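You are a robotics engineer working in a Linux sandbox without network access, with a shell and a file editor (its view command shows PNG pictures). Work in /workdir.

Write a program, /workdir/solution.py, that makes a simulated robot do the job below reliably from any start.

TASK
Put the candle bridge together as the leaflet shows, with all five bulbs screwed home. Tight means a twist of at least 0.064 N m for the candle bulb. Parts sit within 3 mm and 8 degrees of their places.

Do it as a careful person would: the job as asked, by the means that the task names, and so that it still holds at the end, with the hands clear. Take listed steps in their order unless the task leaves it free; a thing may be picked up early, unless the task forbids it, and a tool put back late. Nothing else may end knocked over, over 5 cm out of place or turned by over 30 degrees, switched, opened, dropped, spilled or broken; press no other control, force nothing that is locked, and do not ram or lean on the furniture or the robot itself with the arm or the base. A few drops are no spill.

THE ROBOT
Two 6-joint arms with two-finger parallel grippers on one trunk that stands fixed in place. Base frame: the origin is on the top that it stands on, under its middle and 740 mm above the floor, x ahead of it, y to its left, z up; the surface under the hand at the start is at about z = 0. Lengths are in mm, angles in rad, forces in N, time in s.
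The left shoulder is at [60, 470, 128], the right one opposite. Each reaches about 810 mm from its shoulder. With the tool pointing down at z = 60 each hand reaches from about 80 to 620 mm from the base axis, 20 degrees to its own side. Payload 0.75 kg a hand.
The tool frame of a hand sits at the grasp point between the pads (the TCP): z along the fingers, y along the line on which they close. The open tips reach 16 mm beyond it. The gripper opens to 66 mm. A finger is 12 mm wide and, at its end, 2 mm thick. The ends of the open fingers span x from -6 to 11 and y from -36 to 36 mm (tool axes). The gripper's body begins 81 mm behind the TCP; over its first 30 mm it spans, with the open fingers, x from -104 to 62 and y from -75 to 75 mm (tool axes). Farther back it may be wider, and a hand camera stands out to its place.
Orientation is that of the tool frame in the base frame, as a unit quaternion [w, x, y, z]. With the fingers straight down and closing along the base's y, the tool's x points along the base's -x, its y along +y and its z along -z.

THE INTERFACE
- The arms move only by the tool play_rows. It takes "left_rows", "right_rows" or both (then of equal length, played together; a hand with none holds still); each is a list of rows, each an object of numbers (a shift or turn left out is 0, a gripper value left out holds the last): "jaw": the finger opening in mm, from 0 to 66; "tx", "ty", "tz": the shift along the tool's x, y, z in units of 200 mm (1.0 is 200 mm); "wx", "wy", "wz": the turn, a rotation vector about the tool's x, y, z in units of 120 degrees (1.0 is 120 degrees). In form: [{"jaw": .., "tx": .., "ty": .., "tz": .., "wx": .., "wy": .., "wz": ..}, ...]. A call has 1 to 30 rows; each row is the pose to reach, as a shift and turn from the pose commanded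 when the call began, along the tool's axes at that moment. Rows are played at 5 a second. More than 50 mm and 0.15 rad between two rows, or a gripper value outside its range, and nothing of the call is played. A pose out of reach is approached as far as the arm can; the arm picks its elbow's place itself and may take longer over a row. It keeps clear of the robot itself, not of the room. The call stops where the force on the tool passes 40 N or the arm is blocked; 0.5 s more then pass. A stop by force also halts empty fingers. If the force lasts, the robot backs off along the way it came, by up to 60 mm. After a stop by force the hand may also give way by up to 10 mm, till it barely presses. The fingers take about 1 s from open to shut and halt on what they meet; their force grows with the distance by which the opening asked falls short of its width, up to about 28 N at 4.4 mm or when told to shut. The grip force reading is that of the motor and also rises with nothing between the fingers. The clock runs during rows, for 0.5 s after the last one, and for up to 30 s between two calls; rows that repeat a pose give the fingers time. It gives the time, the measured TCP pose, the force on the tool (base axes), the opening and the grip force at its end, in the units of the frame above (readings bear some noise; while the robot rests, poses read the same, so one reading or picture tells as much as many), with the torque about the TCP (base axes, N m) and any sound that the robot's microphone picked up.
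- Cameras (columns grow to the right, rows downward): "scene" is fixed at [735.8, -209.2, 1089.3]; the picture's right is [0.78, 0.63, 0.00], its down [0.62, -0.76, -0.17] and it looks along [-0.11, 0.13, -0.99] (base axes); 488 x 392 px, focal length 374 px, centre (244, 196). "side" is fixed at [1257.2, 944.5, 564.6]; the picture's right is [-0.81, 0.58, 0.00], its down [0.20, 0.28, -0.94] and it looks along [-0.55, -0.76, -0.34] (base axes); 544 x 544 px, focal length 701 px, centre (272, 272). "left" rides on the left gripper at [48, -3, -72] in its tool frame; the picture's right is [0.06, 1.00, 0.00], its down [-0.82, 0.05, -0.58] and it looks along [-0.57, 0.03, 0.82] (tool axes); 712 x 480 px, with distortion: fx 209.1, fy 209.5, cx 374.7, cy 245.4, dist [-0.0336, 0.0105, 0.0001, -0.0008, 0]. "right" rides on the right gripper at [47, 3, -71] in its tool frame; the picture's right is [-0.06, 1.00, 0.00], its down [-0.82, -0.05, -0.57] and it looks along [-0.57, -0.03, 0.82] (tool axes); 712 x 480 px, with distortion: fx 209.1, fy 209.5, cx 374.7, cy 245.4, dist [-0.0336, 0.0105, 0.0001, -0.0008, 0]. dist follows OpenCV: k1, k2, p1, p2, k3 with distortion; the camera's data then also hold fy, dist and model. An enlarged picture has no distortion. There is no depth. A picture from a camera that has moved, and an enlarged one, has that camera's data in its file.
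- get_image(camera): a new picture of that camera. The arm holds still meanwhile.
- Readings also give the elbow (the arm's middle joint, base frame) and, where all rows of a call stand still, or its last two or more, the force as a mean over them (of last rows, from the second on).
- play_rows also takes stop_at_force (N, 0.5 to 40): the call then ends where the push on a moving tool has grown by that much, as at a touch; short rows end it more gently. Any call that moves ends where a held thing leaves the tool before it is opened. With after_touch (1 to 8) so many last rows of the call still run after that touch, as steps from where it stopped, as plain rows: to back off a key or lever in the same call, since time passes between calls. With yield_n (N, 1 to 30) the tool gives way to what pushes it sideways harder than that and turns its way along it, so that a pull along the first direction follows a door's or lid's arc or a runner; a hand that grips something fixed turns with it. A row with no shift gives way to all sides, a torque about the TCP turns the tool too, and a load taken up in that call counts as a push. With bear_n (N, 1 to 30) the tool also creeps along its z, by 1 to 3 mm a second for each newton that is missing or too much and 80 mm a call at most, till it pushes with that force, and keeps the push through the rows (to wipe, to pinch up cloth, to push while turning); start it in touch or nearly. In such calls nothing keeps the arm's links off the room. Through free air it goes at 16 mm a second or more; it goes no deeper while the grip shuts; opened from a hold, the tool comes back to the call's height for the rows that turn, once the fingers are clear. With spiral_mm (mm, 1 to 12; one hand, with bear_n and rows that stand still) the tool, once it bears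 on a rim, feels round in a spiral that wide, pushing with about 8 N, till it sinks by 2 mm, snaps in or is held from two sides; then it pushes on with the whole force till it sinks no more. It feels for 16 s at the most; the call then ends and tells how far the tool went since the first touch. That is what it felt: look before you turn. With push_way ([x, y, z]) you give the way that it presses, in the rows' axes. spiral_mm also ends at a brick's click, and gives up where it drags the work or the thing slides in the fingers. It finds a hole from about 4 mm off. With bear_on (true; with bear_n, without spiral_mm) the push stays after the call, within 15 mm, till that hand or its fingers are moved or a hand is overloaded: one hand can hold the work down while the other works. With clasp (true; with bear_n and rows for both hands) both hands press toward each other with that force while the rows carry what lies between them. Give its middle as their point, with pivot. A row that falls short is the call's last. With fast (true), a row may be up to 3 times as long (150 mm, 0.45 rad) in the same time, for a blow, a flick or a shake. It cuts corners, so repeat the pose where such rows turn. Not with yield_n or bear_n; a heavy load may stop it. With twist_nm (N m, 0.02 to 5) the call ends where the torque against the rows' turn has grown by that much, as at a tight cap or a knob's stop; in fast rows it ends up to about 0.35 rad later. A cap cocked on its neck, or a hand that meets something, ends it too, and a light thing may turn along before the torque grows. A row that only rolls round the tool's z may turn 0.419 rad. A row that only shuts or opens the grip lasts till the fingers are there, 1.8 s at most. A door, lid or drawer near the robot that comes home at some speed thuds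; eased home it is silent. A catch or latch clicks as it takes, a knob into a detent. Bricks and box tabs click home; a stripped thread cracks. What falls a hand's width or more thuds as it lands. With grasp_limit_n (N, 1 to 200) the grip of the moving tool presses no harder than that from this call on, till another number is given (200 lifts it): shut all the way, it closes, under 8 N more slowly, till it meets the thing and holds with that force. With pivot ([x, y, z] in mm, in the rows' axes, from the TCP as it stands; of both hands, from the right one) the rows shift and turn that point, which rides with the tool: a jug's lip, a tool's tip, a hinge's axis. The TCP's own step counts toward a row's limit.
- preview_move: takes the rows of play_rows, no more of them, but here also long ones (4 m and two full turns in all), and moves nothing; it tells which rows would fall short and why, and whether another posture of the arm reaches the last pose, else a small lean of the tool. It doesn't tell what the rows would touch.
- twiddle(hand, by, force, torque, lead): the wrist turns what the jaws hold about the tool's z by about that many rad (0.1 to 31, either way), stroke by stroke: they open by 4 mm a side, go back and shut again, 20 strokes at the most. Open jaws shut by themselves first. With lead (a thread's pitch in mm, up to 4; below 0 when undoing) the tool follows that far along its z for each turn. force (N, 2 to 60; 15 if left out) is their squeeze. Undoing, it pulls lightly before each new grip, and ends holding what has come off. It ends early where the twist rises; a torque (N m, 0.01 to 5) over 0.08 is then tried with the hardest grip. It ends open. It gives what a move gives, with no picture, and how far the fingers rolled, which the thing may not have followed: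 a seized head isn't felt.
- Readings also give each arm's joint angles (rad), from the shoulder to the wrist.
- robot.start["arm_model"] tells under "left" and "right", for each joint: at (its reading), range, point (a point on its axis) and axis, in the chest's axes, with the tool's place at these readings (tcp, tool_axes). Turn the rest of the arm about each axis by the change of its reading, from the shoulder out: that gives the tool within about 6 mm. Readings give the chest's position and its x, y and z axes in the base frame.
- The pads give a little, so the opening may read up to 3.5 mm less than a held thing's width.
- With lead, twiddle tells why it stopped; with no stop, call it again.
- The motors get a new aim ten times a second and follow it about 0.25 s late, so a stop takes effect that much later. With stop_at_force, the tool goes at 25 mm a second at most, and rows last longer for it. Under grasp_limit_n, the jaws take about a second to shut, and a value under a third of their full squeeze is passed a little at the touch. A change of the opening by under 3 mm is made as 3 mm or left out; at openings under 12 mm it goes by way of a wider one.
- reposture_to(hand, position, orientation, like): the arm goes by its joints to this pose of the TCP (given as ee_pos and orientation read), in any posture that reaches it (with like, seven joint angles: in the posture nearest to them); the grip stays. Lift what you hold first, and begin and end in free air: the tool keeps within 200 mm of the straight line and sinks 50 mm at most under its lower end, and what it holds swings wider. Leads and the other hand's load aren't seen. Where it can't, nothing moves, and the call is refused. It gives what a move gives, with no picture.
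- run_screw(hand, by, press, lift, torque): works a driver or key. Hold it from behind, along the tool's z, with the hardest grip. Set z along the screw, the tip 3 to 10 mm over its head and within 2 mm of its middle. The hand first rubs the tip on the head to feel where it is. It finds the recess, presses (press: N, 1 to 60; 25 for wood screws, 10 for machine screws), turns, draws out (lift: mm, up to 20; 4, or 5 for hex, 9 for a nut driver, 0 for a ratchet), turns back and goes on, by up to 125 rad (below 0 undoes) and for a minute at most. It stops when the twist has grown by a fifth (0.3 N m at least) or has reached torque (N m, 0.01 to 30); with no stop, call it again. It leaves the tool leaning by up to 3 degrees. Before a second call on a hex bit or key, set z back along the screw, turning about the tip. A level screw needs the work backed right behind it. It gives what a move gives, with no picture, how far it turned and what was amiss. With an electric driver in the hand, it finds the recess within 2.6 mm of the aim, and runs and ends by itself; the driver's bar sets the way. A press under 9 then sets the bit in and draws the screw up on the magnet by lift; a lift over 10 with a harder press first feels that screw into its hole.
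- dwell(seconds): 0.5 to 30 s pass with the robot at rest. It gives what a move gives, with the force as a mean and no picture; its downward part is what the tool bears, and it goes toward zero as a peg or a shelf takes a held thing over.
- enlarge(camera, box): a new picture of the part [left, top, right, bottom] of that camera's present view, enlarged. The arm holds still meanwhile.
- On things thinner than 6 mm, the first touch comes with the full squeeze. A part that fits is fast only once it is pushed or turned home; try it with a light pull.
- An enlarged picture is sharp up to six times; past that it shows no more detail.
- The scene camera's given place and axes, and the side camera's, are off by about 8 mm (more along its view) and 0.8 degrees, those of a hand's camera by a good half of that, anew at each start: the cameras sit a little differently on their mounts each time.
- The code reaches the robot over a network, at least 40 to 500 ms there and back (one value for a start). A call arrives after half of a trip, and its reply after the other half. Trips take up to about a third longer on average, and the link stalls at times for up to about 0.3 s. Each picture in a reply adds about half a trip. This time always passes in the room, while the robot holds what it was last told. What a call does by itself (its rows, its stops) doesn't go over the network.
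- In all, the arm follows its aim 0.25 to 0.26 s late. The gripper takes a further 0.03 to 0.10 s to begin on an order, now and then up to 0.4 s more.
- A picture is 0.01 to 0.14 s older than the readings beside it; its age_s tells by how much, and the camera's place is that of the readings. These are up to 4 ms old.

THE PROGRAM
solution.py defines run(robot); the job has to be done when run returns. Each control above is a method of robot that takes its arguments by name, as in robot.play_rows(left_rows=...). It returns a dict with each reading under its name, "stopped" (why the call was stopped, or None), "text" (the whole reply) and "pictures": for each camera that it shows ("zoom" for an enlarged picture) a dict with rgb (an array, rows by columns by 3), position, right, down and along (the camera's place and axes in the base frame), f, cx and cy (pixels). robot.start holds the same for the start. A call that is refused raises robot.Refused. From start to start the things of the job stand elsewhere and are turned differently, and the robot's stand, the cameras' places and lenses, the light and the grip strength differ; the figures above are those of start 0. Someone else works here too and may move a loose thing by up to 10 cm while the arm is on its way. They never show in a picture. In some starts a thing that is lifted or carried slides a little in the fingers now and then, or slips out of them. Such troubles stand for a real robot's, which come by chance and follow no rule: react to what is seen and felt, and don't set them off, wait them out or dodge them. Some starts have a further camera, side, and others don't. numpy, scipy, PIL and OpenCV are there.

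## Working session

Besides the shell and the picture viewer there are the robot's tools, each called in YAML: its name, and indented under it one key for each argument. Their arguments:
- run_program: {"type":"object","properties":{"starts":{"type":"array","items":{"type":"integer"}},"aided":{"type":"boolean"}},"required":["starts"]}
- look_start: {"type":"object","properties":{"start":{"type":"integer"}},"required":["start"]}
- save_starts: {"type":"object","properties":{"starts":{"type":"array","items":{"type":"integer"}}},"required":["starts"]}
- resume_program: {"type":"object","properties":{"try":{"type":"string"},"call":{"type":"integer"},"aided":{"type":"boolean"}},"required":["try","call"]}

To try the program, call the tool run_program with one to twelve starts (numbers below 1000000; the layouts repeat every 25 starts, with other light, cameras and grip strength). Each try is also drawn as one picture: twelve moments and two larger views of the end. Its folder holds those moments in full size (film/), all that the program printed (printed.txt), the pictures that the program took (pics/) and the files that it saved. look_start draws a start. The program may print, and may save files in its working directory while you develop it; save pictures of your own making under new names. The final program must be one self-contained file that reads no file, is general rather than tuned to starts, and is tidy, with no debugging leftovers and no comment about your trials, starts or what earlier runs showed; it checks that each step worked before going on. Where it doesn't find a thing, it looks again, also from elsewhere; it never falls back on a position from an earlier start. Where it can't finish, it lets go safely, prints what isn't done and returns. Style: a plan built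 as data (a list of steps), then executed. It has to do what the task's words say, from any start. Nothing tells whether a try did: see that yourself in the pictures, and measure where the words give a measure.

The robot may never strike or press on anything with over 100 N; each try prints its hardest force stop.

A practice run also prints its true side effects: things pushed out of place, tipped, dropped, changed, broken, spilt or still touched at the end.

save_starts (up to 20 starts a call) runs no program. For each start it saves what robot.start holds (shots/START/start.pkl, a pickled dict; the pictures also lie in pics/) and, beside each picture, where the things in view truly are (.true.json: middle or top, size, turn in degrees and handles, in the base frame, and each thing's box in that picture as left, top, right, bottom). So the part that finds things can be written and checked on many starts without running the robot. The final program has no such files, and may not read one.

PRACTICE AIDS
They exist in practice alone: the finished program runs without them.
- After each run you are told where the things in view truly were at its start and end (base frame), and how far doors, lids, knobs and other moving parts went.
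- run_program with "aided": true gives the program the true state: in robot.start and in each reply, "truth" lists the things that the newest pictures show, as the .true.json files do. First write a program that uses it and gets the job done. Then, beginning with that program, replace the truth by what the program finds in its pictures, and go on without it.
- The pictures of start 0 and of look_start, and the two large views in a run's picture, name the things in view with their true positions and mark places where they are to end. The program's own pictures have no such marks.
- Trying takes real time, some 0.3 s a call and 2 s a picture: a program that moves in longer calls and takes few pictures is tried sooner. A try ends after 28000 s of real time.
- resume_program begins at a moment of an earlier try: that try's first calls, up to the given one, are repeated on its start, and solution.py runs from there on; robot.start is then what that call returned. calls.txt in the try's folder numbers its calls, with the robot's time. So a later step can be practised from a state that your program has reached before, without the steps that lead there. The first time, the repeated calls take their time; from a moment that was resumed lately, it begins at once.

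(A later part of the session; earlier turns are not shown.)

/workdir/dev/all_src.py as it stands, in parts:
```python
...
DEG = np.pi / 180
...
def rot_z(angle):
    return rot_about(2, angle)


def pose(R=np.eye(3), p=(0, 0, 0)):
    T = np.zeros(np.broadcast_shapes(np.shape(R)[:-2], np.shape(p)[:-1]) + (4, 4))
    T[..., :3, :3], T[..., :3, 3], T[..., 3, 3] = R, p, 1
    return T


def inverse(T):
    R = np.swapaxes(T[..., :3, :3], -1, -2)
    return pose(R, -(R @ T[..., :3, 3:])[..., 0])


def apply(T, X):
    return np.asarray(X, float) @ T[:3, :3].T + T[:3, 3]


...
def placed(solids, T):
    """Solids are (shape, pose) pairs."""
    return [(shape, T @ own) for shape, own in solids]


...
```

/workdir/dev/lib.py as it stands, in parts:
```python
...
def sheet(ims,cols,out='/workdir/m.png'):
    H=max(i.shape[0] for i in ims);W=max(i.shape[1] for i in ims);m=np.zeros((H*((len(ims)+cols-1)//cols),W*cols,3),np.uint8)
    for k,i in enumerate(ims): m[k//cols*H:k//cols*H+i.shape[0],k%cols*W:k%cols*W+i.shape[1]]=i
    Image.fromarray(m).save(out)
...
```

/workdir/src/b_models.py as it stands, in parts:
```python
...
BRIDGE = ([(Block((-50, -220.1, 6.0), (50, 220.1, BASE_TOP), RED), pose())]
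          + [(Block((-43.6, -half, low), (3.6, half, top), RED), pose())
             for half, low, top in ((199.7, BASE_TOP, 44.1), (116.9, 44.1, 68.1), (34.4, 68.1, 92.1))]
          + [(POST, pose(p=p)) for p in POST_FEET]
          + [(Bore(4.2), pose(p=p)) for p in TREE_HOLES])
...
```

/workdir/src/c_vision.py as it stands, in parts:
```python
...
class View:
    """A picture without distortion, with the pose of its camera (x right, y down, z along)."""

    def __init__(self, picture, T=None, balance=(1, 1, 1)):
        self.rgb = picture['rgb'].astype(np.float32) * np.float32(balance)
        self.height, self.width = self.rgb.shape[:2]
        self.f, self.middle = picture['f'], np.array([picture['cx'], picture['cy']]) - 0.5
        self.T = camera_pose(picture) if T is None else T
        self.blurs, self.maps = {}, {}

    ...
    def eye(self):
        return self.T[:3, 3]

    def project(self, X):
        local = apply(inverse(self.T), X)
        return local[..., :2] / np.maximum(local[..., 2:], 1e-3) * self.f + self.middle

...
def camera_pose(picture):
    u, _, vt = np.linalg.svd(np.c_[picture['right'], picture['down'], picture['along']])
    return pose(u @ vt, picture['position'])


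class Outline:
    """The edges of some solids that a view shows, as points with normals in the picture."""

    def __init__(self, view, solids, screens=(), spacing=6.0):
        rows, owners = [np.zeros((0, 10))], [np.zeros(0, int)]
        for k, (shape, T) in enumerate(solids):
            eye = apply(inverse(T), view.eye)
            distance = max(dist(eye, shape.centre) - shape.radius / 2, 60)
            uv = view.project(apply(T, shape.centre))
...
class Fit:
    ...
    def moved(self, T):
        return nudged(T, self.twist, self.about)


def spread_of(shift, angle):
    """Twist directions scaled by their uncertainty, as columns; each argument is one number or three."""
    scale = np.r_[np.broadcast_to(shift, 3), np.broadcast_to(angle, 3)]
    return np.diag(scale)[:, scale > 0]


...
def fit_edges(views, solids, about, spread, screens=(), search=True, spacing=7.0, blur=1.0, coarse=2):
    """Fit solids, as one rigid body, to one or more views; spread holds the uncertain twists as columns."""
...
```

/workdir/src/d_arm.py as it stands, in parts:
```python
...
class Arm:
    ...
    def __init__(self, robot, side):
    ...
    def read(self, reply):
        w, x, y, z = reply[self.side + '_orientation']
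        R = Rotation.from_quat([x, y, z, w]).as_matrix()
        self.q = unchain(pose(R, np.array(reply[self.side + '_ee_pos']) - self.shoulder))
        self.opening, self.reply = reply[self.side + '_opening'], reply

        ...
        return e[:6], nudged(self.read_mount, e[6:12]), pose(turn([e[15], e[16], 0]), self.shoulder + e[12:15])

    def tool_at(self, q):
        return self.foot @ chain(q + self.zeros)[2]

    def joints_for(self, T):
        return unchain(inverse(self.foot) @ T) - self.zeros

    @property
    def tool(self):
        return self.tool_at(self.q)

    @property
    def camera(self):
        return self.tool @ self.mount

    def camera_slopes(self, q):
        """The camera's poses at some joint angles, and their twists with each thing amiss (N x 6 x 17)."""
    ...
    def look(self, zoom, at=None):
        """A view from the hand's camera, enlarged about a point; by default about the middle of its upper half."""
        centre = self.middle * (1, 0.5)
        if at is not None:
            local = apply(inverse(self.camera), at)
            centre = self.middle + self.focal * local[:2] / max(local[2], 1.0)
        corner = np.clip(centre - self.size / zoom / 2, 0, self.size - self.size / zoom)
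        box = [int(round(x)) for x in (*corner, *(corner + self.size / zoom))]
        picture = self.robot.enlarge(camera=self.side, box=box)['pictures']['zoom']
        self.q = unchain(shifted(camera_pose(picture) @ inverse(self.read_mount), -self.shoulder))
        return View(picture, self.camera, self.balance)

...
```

```bash
cd /workdir; python3 - <<'EOF'
s=open('src/c_vision.py').read()
old=s[s.index("    def __init__(self, picture, T=None, balance"):s.index("    @property\n    def eye")]
new='''    def __init__(self, pixels, f, middle, T, balance=(1, 1, 1)):
        self.pixels, self.f, self.middle, self.T = pixels, f, np.asarray(middle, float), T
        self.height, self.width = pixels.shape[:2]
        self.balance, self.blurs, self.maps = np.float32(balance), {}, {}

    @property
    def rgb(self):
        return self.pixels * self.balance

    def part(self, low, high, shrink=1.0):
        """The part of the view between two corners, shrunk."""
        size = np.array([self.width, self.height])
        low = np.clip(low, 0, size - 16 * shrink).astype(int)
        high = np.clip(high, low + 16 * shrink, size).astype(int)
        pixels = self.pixels[low[1]:high[1], low[0]:high[0]]
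        if shrink > 1:
            pixels = cv2.resize(pixels, None, fx=1 / shrink, fy=1 / shrink, interpolation=cv2.INTER_AREA)
        return View(pixels, self.f / shrink, (self.middle - low + 0.5) / shrink - 0.5, self.T, self.balance)

    def around(self, X, radius, finest=0.0):
        """The part of the view that shows a ball about a point, with pixels no finer than so many mm."""
        scale = self.f / max(apply(inverse(self.T), X)[2], 30)
        uv, reach = self.project(X), radius * scale * 1.15 + 8
        return self.part(uv - reach, uv + reach, max(1.0, scale * finest))

    def shrunk(self, shrink):
        return self.part(np.zeros(2), np.array([self.width, self.height]), shrink)

'''
s=s.replace(old,new)
s=s.replace('''class Outline:''','''def view_of(picture, T=None, balance=(1, 1, 1)):
    middle = np.array([picture['cx'], picture['cy']]) - 0.5
    return View(picture['rgb'], picture['f'], middle, camera_pose(picture) if T is None else T, balance)


def grey_balance(pixels):
    """Factors that make the table top, the commonest greyish thing in view, plain grey."""
    rgb = pixels[::4, ::4].reshape(-1, 3) + 1.0
    light = rgb.mean(1)
    tint = rgb / light[:, None]
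    centre = np.ones(3)
    for reach in (0.25, 0.12, 0.07):
        near = (np.abs(tint - centre).max(1) < reach) & (light > 70) & (light < 220)
        if near.sum() > 50:
            centre = np.median(tint[near], axis=0)
    return 1 / centre


class Outline:''')
open('src/c_vision.py','w').write(s)
s=open('src/d_arm.py').read()
s=s.replace("return View(picture, self.camera, self.balance)","return view_of(picture, self.camera, self.balance)")
open('src/d_arm.py','w').write(s)
s=open('src/b_models.py').read()
open('src/b_models.py','w').write(s)
EOF
cd dev; cat > s1.py <<'EOF'
from lib import *
def load(st):
    f=sorted(glob.glob(f'/workdir/runs/*_start{st}/mosaic.pkl'))[-1];d=pickle.load(open(f,'rb'))
    v=view_of(d['big'],balance=grey_balance(d['big']['rgb']));return v,d['truth']
def bridge_truth(truth):
    t=[t for t in truth if t['name']=='candle bridge'][0];return pose(rot_z((t['yaw']-90)*DEG),(t['centre'][0],t['centre'][1],0))
def calibrated(st):
    v,truth=load(st);Tb=bridge_truth(truth);B=placed(BRIDGE,Tb)
    for sh,sp in ((3,spread_of(8,.015)),(1,spread_of(5,.006))):
        c=v.around(Tb[:3,3]+[0,0,50],270);c=c.shrunk(sh);f=fit_edges([c],B,v.eye.copy(),sp,search=sh>1,coarse=1);v.T=inverse(f.moved(pose()))@v.T
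    return v,truth,Tb,f
def ortho(v,z,x=(0,800),y=(-620,620),s=.75):
    Y,X=np.meshgrid(np.arange(y[0],y[1],1/s),np.arange(x[0],x[1],1/s));uv=v.project(np.stack([X,Y,X*0+z],-1)).astype(np.float32)
    im=np.clip(cv2.remap(cv2.GaussianBlur(v.rgb,(0,0),.7),uv,None,cv2.INTER_LINEAR),0,255).astype(np.uint8)
    for a in range(0,800,100):
        for b in range(-600,700,100): cv2.circle(im,(int((b-y[0])*s),int((a-x[0])*s)),2,(0,255,255),-1)
    return im
if __name__=='__main__':
    ims=[]
    for st in map(int,sys.argv[1:]):
        v,truth,Tb,f=calibrated(st);print(st,v.balance,f.found,f.count,v.eye);ims.append(ortho(v,0))
    sheet(ims,2)
EOF
python3 s1.py 0 2 5 9 10 11
```

```text
0 [0.98 1.02 1.01] 0.7426211742019879 1042 [ 740.99 -212.24 1086.21]
2 [0.98 1.01 1.01] 0.7007617396992915 1055 [ 817.06 -107.6  1136.81]
5 [1.01 1.02 0.97] 0.661022872993083 1203 [ 910.97 -117.   1078.62]
9 [1.03 1.02 0.96] 0.7512008690502757 1063 [ 721.23  250.83 1054.02]
10 [1.04 1.   0.96] 0.6765091420212523 1115 [ 817.99  -62.27 1065.7 ]
11 [0.96 1.01 1.03] 0.7061254736931506 1091 [ 779.48 -195.08 1098.8 ]
```

View /workdir/m.png

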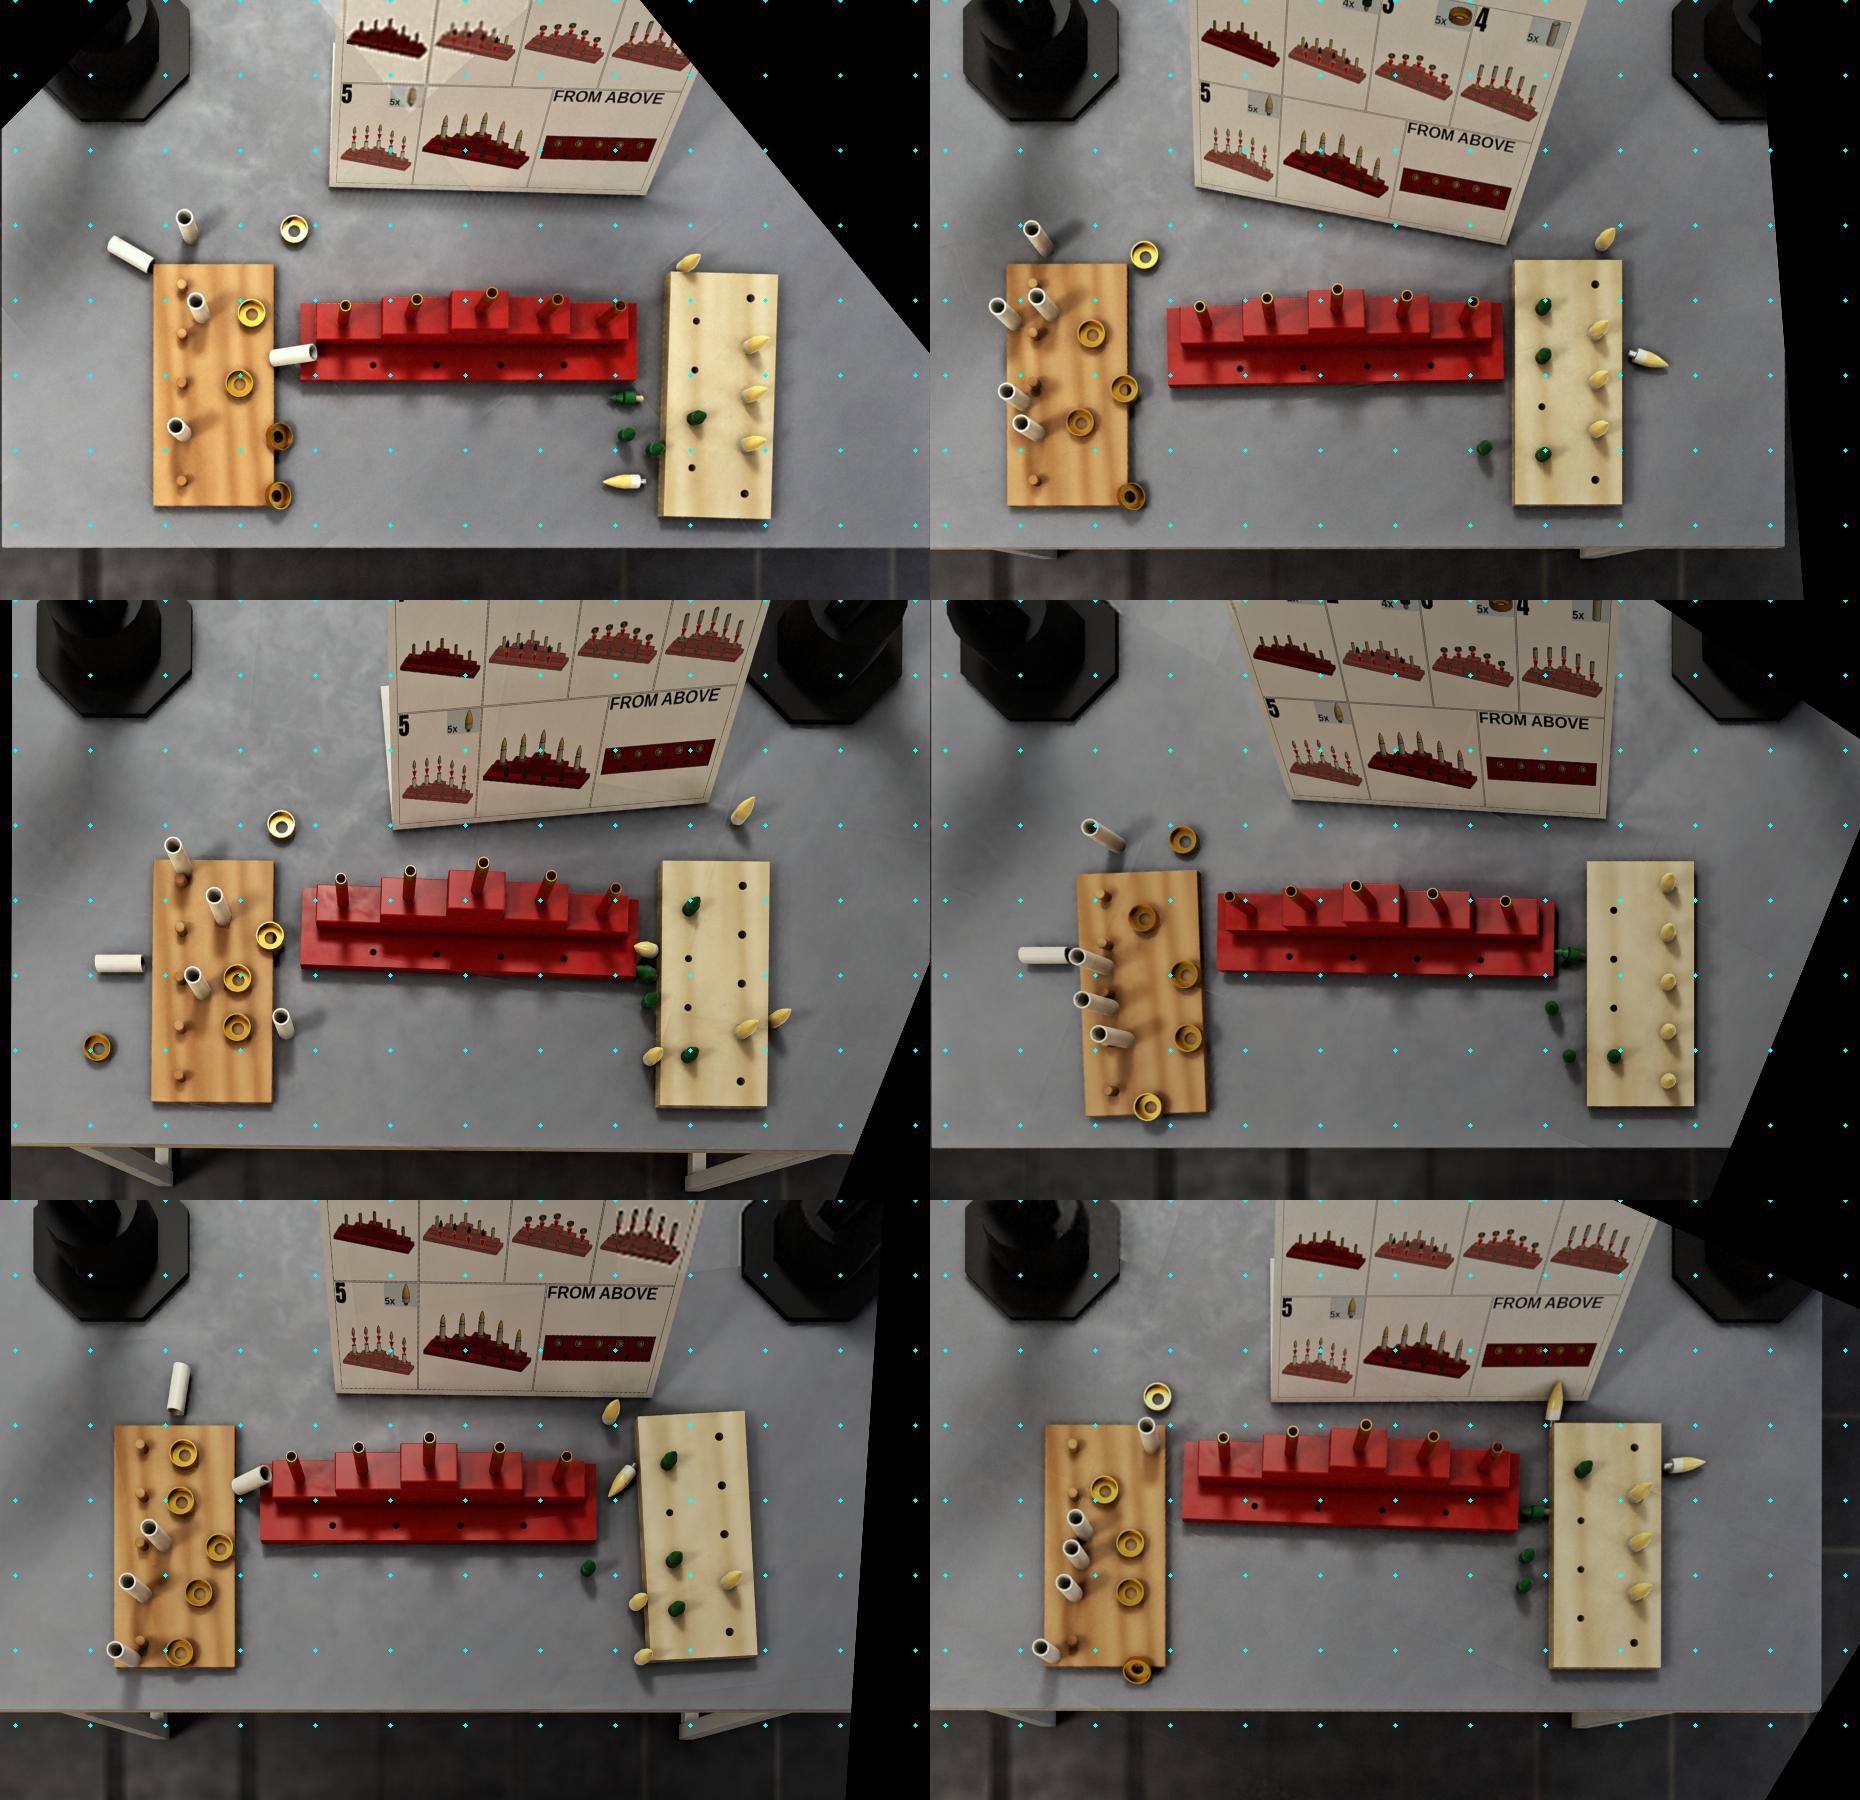

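```bash
cd /workdir; ls -la . src dev runs | head -120; wc -l src/*.py dev/*.py
```

```text
.:
total 6572
drwxr-xr-x  8 agent agent    4096 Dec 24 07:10 .
drwxr-xr-x 22 root  root     4096 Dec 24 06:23 ..
drwxr-xr-x  2 agent agent    4096 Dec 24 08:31 dev
-rw-r--r--  1 agent agent     483 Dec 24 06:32 lay.py
-rw-r--r--  1 agent agent   35062 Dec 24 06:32 layouts.txt
-rw-r--r--  1 agent agent 3677242 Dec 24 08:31 m.png
-rw-r--r--  1 agent agent 2925828 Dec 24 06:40 m2.png
-rw-r--r--  1 agent agent     695 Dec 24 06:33 mont.py
drwxr-xr-x  2 agent agent    4096 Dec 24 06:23 pics
drwxr-xr-x 28 agent agent    4096 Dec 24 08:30 runs
drwxr-xr-x 32 agent agent    4096 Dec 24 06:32 shots
-rw-r--r--  1 agent agent   42689 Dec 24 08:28 solution.py
drwxr-xr-x  2 agent agent    4096 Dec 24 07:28 src
drwxr-xr-x  3 agent agent    4096 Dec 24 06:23 start0

dev:
total 504
drwxr-xr-x 2 agent agent   4096 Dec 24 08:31 .
drwxr-xr-x 8 agent agent   4096 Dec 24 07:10 ..
-rw-r--r-- 1 agent agent    636 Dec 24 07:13 a1.py
-rw-r--r-- 1 agent agent    634 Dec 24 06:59 a2.py
-rw-r--r-- 1 agent agent   1121 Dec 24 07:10 a3.py
-rw-r--r-- 1 agent agent   1371 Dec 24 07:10 a4.py
-rw-r--r-- 1 agent agent   2115 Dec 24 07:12 a5.py
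-rw-r--r-- 1 agent agent    762 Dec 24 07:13 a6.py
-rw-r--r-- 1 agent agent   1145 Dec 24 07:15 a7.py
-rw-r--r-- 1 agent agent   1815 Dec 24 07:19 a8.py
-rw-r--r-- 1 agent agent    805 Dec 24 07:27 a9.py
-rw-r--r-- 1 agent agent  36601 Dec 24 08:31 all_src.py
-rw-r--r-- 1 agent agent   3625 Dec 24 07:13 base0.py
-rw-r--r-- 1 agent agent 109242 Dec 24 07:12 br0.pkl
-rw-r--r-- 1 agent agent 109201 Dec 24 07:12 br6.pkl
-rw-r--r-- 1 agent agent 109189 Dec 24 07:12 br8.pkl
-rw-r--r-- 1 agent agent    308 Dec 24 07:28 build.py
-rw-r--r-- 1 agent agent   2227 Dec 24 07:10 dimfit.py
-rw-r--r-- 1 agent agent   1753 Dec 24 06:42 fit0.py
-rw-r--r-- 1 agent agent   1436 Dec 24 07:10 lib.py
-rw-r--r-- 1 agent agent   1324 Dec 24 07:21 p1.py
-rw-r--r-- 1 agent agent   2855 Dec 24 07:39 p2.py
-rw-r--r-- 1 agent agent   1932 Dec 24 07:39 p3.py
-rw-r--r-- 1 agent agent    236 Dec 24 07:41 p4.py
-rw-r--r-- 1 agent agent   1095 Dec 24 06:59 plot.py
-rw-r--r-- 1 agent agent   1306 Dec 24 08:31 s1.py
-rw-r--r-- 1 agent agent    176 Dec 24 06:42 side0.npy
-rw-r--r-- 1 agent agent    755 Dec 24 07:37 v1.py
-rw-r--r-- 1 agent agent    950 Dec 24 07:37 v2.py
-rw-r--r-- 1 agent agent    254 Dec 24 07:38 v3.py
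-rw-r--r-- 1 agent agent    329 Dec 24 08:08 v4.py
-rw-r--r-- 1 agent agent    522 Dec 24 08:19 v5.py
-rw-r--r-- 1 agent agent    324 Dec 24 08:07 vlog.py
-rw-r--r-- 1 agent agent   1985 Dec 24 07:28 x1.py
-rw-r--r-- 1 agent agent   1311 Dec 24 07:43 x2.py
-rw-r--r-- 1 agent agent    453 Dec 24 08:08 x3.py
-rw-r--r-- 1 agent agent   1061 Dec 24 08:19 x4.py
-rw-r--r-- 1 agent agent    905 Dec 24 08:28 x5.py
-rw-r--r-- 1 agent agent   6903 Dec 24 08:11 xbase.py

runs:
total 112
drwxr-xr-x 28 agent agent 4096 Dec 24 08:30 .
drwxr-xr-x  8 agent agent 4096 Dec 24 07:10 ..
drwxr-xr-x  4 agent agent 4096 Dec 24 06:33 003_start4
drwxr-xr-x  4 agent agent 4096 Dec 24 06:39 004_start0
drwxr-xr-x  4 agent agent 4096 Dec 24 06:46 005_start0
drwxr-xr-x  4 agent agent 4096 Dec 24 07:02 006_start0
drwxr-xr-x  4 agent agent 4096 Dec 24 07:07 007_start0
drwxr-xr-x  4 agent agent 4096 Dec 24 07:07 007_start6
drwxr-xr-x  4 agent agent 4096 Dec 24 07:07 007_start8
drwxr-xr-x  4 agent agent 4096 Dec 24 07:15 008_start0
drwxr-xr-x  4 agent agent 4096 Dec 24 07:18 009_start0
drwxr-xr-x  4 agent agent 4096 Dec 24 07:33 010_start0
drwxr-xr-x  4 agent agent 4096 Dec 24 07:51 011_start0
drwxr-xr-x  4 agent agent 4096 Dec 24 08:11 012_start0
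drwxr-xr-x  4 agent agent 4096 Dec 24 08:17 013_start0
drwxr-xr-x  4 agent agent 4096 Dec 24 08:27 014_start0
drwxr-xr-x  4 agent agent 4096 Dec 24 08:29 015_start0
drwxr-xr-x  4 agent agent 4096 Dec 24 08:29 015_start1
drwxr-xr-x  4 agent agent 4096 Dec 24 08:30 015_start10
drwxr-xr-x  4 agent agent 4096 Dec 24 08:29 015_start11
drwxr-xr-x  4 agent agent 4096 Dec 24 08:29 015_start2
drwxr-xr-x  4 agent agent 4096 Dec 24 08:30 015_start3
drwxr-xr-x  4 agent agent 4096 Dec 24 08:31 015_start4
drwxr-xr-x  4 agent agent 4096 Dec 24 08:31 015_start5
drwxr-xr-x  4 agent agent 4096 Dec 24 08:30 015_start6
drwxr-xr-x  4 agent agent 4096 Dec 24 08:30 015_start7
drwxr-xr-x  4 agent agent 4096 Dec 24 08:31 015_start8
drwxr-xr-x  4 agent agent 4096 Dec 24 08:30 015_start9

src:
total 52
drwxr-xr-x 2 agent agent  4096 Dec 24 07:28 .
drwxr-xr-x 8 agent agent  4096 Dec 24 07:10 ..
-rw-r--r-- 1 agent agent 10857 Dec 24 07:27 a_geom.py
-rw-r--r-- 1 agent agent  2557 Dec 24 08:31 b_models.py
-rw-r--r-- 1 agent agent 13338 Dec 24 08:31 c_vision.py
-rw-r--r-- 1 agent agent  9849 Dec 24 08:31 d_arm.py
   287 src/a_geom.py
    49 src/b_models.py
   265 src/c_vision.py
   199 src/d_arm.py
     7 dev/a1.py
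     7 dev/a2.py
    17 dev/a3.py
    15 dev/a4.py
    30 dev/a5.py
    15 dev/a6.py
    17 dev/a7.py
    23 dev/a8.py
    17 dev/a9.py
   800 dev/all_src.py
    59 dev/base0.py
     7 dev/build.py
    29 dev/dimfit.py
    19 dev/fit0.py
    21 dev/lib.py
    21 dev/p1.py
    27 dev/p2.py
    20 dev/p3.py
     4 dev/p4.py
    17 dev/plot.py
    22 dev/s1.py
    12 dev/v1.py
    13 dev/v2.py
     4 dev/v3.py
     6 dev/v4.py
     6 dev/v5.py
     7 dev/vlog.py
    30 dev/x1.py
    20 dev/x2.py
    10 dev/x3.py
    14 dev/x4.py
    10 dev/x5.py
   100 dev/xbase.py
  2226 total
```

```bash
cd /workdir; cat src/a_geom.py src/b_models.py
```

```text
import itertools

import cv2
import numpy as np
from scipy.spatial import ConvexHull
from scipy.spatial.transform import Rotation

cv2.setNumThreads(1)

# Lengths are in mm and angles in rad; a pose is a 4 x 4 matrix.
UP = np.array([0.0, 0.0, 1.0])
DEG = np.pi / 180


# ---------------------------------------------------------------- geometry

def unit(v):
    v = np.asarray(v, float)
    return v / (np.linalg.norm(v, axis=-1, keepdims=True) + 1e-12)


def dist(a, b=0.0):
    return float(np.linalg.norm(np.subtract(a, b)))


def angle_between(a, b):
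    return float(np.arccos(np.clip(unit(a) @ unit(b), -1, 1)))


def turn(vector):
    return cv2.Rodrigues(np.asarray(vector, float).reshape(3, 1))[0]


def turn_vector(R):
    return Rotation.from_matrix(R).as_rotvec()


def rot_about(k, angle):
    """Turns about the k-th axis, for one angle or an array of them."""
    i, j = (k + 1) % 3, (k + 2) % 3
    R = np.zeros(np.shape(angle) + (3, 3))
    R[..., k, k], R[..., i, i], R[..., j, j] = 1, np.cos(angle), np.cos(angle)
    R[..., j, i], R[..., i, j] = np.sin(angle), -np.sin(angle)
    return R


def rot_y(angle):
    return rot_about(1, angle)


def rot_z(angle):
    return rot_about(2, angle)


def pose(R=np.eye(3), p=(0, 0, 0)):
    T = np.zeros(np.broadcast_shapes(np.shape(R)[:-2], np.shape(p)[:-1]) + (4, 4))
    T[..., :3, :3], T[..., :3, 3], T[..., 3, 3] = R, p, 1
    return T


def inverse(T):
    R = np.swapaxes(T[..., :3, :3], -1, -2)
    return pose(R, -(R @ T[..., :3, 3:])[..., 0])


def apply(T, X):
    return np.asarray(X, float) @ T[:3, :3].T + T[:3, 3]


def shifted(T, by):
    return pose(T[..., :3, :3], T[..., :3, 3] + by)


def nudged(T, twist, about=None):
    """T shifted by twist[:3] and turned by twist[3:] about a point (its own origin if none)."""
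    about = T[:3, 3] if about is None else about
    R = turn(twist[3:])
    return pose(R @ T[:3, :3], about + R @ (T[:3, 3] - about) + twist[:3])


def twist_between(A, B):
    turned = turn_vector(B[..., :3, :3] @ np.swapaxes(A[..., :3, :3], -1, -2))
    return np.concatenate([B[..., :3, 3] - A[..., :3, 3], turned], -1)


def axis_pose(p, axis):
    """A pose at p whose z is the axis and whose x is level."""
    z = unit(axis)
    x = unit(np.cross(UP, z)) if abs(z[2]) < 0.9999 else unit(np.cross([0, 1, 0], z))
    return pose(np.c_[x, np.cross(z, x), z], p)


def turn_onto(a, b):
    """The least rotation vector that takes direction a to direction b."""
    return unit(np.cross(a, b)) * angle_between(a, b)


# ---------------------------------------------------------------- shapes

RED, BRASS, GREEN, WHITE, GLASS, WOOD, DARK, PLAIN = range(8)


class Block:
    """A box between two corners."""

    def __init__(self, low, high, paint, foot_edges=True):
        self.low, self.high = np.array(low, float), np.array(high, float)
        self.paint, self.foot_edges = paint, foot_edges
        self.centre, self.half = (self.low + self.high) / 2, (self.high - self.low) / 2
        self.radius = dist(self.half)
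        self.corners = self.centre + self.half * np.array(list(itertools.product((-1, 1), repeat=3)))

    def clearance(self, X):
        d = np.abs(X - self.centre) - self.half
        return np.linalg.norm(np.maximum(d, 0), axis=-1) + np.minimum(d.max(-1), 0)

    def hides(self, eye, X):
        ray = X - eye
        ray = np.where(np.abs(ray) < 1e-9, 1e-9, ray)
        a, b = (self.low + 0.3 - eye) / ray, (self.high - 0.3 - eye) / ray
        enter, leave = np.minimum(a, b).max(1), np.maximum(a, b).min(1)
        return (enter < leave) & (enter < 1) & (leave > 0)

    def outline(self, eye, step):
        """Points on the edges that face the eye: place, tangent, a direction off the body, paint."""
        out = []
        for k in range(3):
            i, j = (k + 1) % 3, (k + 2) % 3
            n = max(2, int(2 * self.half[k] / step))
            along = ((np.arange(n) + 0.5) / n * 2 - 1) * (self.half[k] - 1)
            for si, sj in itertools.product((-1, 1), repeat=2):
                off = np.zeros(3)
                off[i], off[j] = si, sj
                middle = self.centre + off * self.half
                if (off * (eye - middle)).max() <= 0 or (off[2] < 0 and not self.foot_edges):
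                    continue
                row = np.zeros((n, 10))
                row[:, :3], row[:, 3 + k], row[:, 6:9], row[:, 9] = middle, 1, off, self.paint
                row[:, k] += along
                out.append(row)
        return np.vstack(out)


class Lathe:
    """A turned body; the profile runs anticlockwise in (radius, height): (r, h, paint to the next, crease)."""

    CELL = 0.25
    RIM = 30.0

    def __init__(self, profile):
        self.profile = np.array(profile, float)
        rh = self.profile[:, :2]
        self.run = np.roll(rh, -1, 0) - rh
        self.normal = unit(np.c_[self.run[:, 1], -self.run[:, 0]])
        self.r, self.bottom, self.top = rh[:, 0].max(), rh[:, 1].min(), rh[:, 1].max()
        self.centre = np.array([0, 0, (self.bottom + self.top) / 2])
        self.radius = float(np.hypot(self.r, (self.top - self.bottom) / 2))
        ring = np.exp(1j * np.arange(12) * np.pi / 6)
        self.corners = np.array([(r * z.real, r * z.imag, h) for r, h in rh for z in ring])
        grid = np.stack(np.meshgrid(np.arange(0, self.r + self.RIM, self.CELL),
                                    np.arange(self.bottom - self.RIM, self.top + self.RIM, self.CELL),
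                                    indexing='ij'), -1)
        gap, inside = np.full(grid.shape[:2], np.inf), np.zeros(grid.shape[:2], bool)
        for a, run in zip(rh, self.run):
            if a[0] == 0 and run[0] == 0:
                continue
            d = grid - a
            t = np.clip(d @ run / (run @ run), 0, 1)
            gap = np.minimum(gap, np.linalg.norm(d - t[..., None] * run, axis=-1))
            if run[1]:
                spans = (d[..., 1] >= 0) != (d[..., 1] >= run[1])
                inside ^= spans & (d[..., 0] < d[..., 1] * run[0] / run[1])
        self.field = np.where(inside, -gap, gap).astype(np.float32)

    def clearance(self, X):
        i = np.hypot(X[..., 0], X[..., 1]) / self.CELL + 0.5
        j = (X[..., 2] - self.bottom + self.RIM) / self.CELL + 0.5
        rows, cols = self.field.shape
        return self.field[np.minimum(i, rows - 1).astype(int), np.clip(j, 0, cols - 1).astype(int)]

    def hides(self, eye, X):
        length = np.linalg.norm(X - eye, axis=1)
        ray = (X - eye) / length[:, None]
        nearest = ray @ (self.centre - eye)
        chord = self.radius ** 2 - dist(self.centre, eye) ** 2 + nearest ** 2
        hidden = np.zeros(len(X), bool)
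        k = np.nonzero(chord > 0)[0]
        if len(k):
            half = np.sqrt(chord[k])
            start, end = nearest[k] - half, np.minimum(nearest[k] + half, length[k] - 0.5)
            t = start[:, None] + (end - start)[:, None] * np.linspace(0, 1, 40)
            depth = self.clearance(eye + ray[k, None] * t[..., None]).min(1)
            hidden[k] = (depth < -0.3) & (end > start) & (end > 0)
        return hidden

    def outline(self, eye, step):
        """Points on the silhouette and the creases: place, tangent, a direction off the body, paint."""
        reach, bearing = np.hypot(eye[0], eye[1]) + 1e-9, np.arctan2(eye[1], eye[0])
        out = []
        for k, (r, h, paint, crease) in enumerate(self.profile):
            (dr, dh), (nr, nh) = self.run[k], self.normal[k]
            grazing = (nr * r - nh * (eye[2] - h)) / (nr * reach) if nr > 0.05 else 2
            if abs(grazing) < 1:
                n = max(1, int(np.hypot(dr, dh) / step))
                t = (np.arange(n) + 0.5) / n
                for a in bearing + np.arccos(grazing) * np.array([-1, 1]):
                    c, s = np.cos(a), np.sin(a)
                    rest = np.tile([dr * c, dr * s, dh, nr * c, nr * s, nh, paint], (n, 1))
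                    out.append(np.c_[(r + dr * t) * c, (r + dr * t) * s, h + dh * t, rest])
            if crease:
                n = max(12, int(2 * np.pi * r / step))
                a = bearing + (np.arange(n) + 0.5) * 2 * np.pi / n
                c, s, one = np.cos(a), np.sin(a), np.ones(n)
                before, after = (m[0] * (reach * np.cos(a - bearing) - r) + m[1] * (eye[2] - h) > 0
                                 for m in (self.normal[k - 1], self.normal[k]))
                mr, mh = self.normal[k - 1] + self.normal[k]
                paints = np.where(after, paint, self.profile[k - 1, 2])
                ring = np.c_[r * c, r * s, h * one, -s, c, 0 * one, mr * c, mr * s, mh * one, paints]
                out.append(ring[before | after])
        out = np.vstack(out)
        return out[~self.hides(eye, out[:, :3])]


class Bore:
    """The mouth of a hole in a level face."""

    def __init__(self, r):
        self.r = self.radius = r
        self.centre = np.zeros(3)

    def clearance(self, X):
        return np.full(X.shape[:-1], np.inf)

    def hides(self, eye, X):
        return np.zeros(len(X), bool)

    def outline(self, eye, step):
        n = max(14, int(2 * np.pi * self.r / step))
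        a = np.arange(n) * 2 * np.pi / n
        c, s, zero = np.cos(a), np.sin(a), np.zeros(n)
        return np.c_[self.r * c, self.r * s, zero, -s, c, zero, c, s, zero, zero + DARK]


class Hull:
    """The convex hull of some points."""

    def __init__(self, points):
        self.corners = np.array(points, float)
        self.planes = np.unique(ConvexHull(self.corners).equations.round(4), axis=0)
        self.centre = (self.corners.min(0) + self.corners.max(0)) / 2
        self.radius = np.linalg.norm(self.corners - self.centre, axis=1).max()

    def clearance(self, X):
        return (X @ self.planes[:, :3].T + self.planes[:, 3]).max(-1)

    def hides(self, eye, X):
        start, rate = self.planes[:, :3] @ eye + self.planes[:, 3], (X - eye) @ self.planes[:, :3].T
        t = -start / np.where(np.abs(rate) < 1e-9, 1e-9, rate)
        enter, leave = np.where(rate < 0, t, 0).max(1), np.where(rate >= 0, t, 1).min(1)
        return np.maximum(enter, 0) < np.minimum(leave, 1)


def placed(solids, T):
    """Solids are (shape, pose) pairs."""
    return [(shape, T @ own) for shape, own in solids]


def clearance(solids, X):
    gap = np.full(X.shape[:-1], np.inf)
    for shape, T in solids:
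        gap = np.minimum(gap, shape.clearance(apply(inverse(T), X)))
    return gap


def hidden(solids, eye, X):
    out = np.zeros(len(X), bool)
    if not len(X):
        return out
    rays = unit(X - eye)
    for shape, T in solids:
        centre = apply(T, shape.centre) - eye
        k = np.nonzero(~out & (centre @ centre - (rays @ centre) ** 2 < shape.radius ** 2))[0]
        if len(k):
            back = inverse(T)
            out[k] = shape.hides(apply(back, eye), apply(back, X[k]))
    return out



# ---------------------------------------------------------------- the things of the job

BASE_TOP = 20.8
STEP_TOPS = (44.3, 68.3, 92.3, 68.3, 44.3)
POST_HEIGHT = 64.5
POST_FEET = [np.array([-20.0, 82.5 * (k - 2), z]) for k, z in enumerate(STEP_TOPS)]
TREE_HOLES = [np.array([31.0, y, BASE_TOP]) for y in (-125.0, -42.0, 42.0, 125.0)]

POST = Lathe([(0, 0, BRASS, 0), (7.45, 0, BRASS, 1), (7.45, 61.3, BRASS, 0), (6.5, POST_HEIGHT, BRASS, 1),
              (5.45, POST_HEIGHT, DARK, 1), (5.45, 53, DARK, 0), (0, 53, DARK, 0)])
BRIDGE = ([(Block((-50, -220.1, 6.0), (50, 220.1, BASE_TOP), RED), pose())]
          + [(Block((-43.6, -half, low), (3.6, half, top), RED), pose())
             for half, low, top in ((199.7, BASE_TOP, 44.1), (116.9, 44.1, 68.1), (34.4, 68.1, 92.1))]
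          + [(POST, pose(p=p)) for p in POST_FEET]
          + [(Bore(4.2), pose(p=p)) for p in TREE_HOLES])

SHAPES = {
    'tree': Lathe([(0, 0, WOOD, 0), (2.6, 0, WOOD, 1), (4, 1.6, WOOD, 0), (4, 12, GREEN, 1), (9, 12, GREEN, 1),
                   (9, 26.2, GREEN, 1), (5.2, 29.1, GREEN, 0), (7.7, 29.1, GREEN, 1), (2.9, 37.2, GREEN, 0),
                   (5.4, 37.2, GREEN, 1), (0.6, 47.2, GREEN, 0), (0, 47.2, GREEN, 0)]),
    'cup': Lathe([(8.1, 0.7, BRASS, 1), (18, 0.7, BRASS, 1), (18, 10.9, BRASS, 1), (16.4, 10.9, BRASS, 1),
                  (16.4, 2.4, BRASS, 1), (8.1, 2.4, BRASS, 1)]),
    'sleeve': Lathe([(8.9, 0, WHITE, 1), (10.95, 0, WHITE, 1), (10.95, 60, WHITE, 1), (8.9, 60, WHITE, 1)]),
    'bulb': Lathe([(0, 0, PLAIN, 0), (2.6, 0, PLAIN, 0), (4.55, 2, PLAIN, 0), (4.55, 10.3, PLAIN, 0),
                   (8.95, 10.3, WHITE, 1), (8.95, 22.3, GLASS, 1), (9.2, 27, GLASS, 0), (8.45, 33, GLASS, 0),
                   (6.85, 40, GLASS, 0), (4.6, 47, GLASS, 0), (1, 55.6, GLASS, 0), (0, 56.1, GLASS, 0)]),
}

# A finger from its tip back, in the tool frame: z, least x, most x, and its two faces as y beyond half the opening.
FINGER = np.array([(16, -0.7, 9.7, 0, 1.5), (-30, -19.5, 23, 5, 23.5), (-50, -27, 28.5, 7.2, 27),
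                   (-76, -20, 20, 8, 28)])


def finger_hull(grown):
    return Hull([(x, y, z + grown) for z, left, right, inner, outer in FINGER
                 for x in (left - grown, right + grown) for y in (inner - grown, outer + grown)])


def mirrored(hull):
    return Hull(hull.corners * (1, -1, 1))


FINGER_SCREENS = (mirrored(finger_hull(1.8)), finger_hull(1.8))


def fingers(tool, opening, hulls=FINGER_SCREENS):
    return [(hull, tool @ pose(p=(0, sign * opening / 2, 0))) for hull, sign in zip(hulls, (-1, 1))]
```

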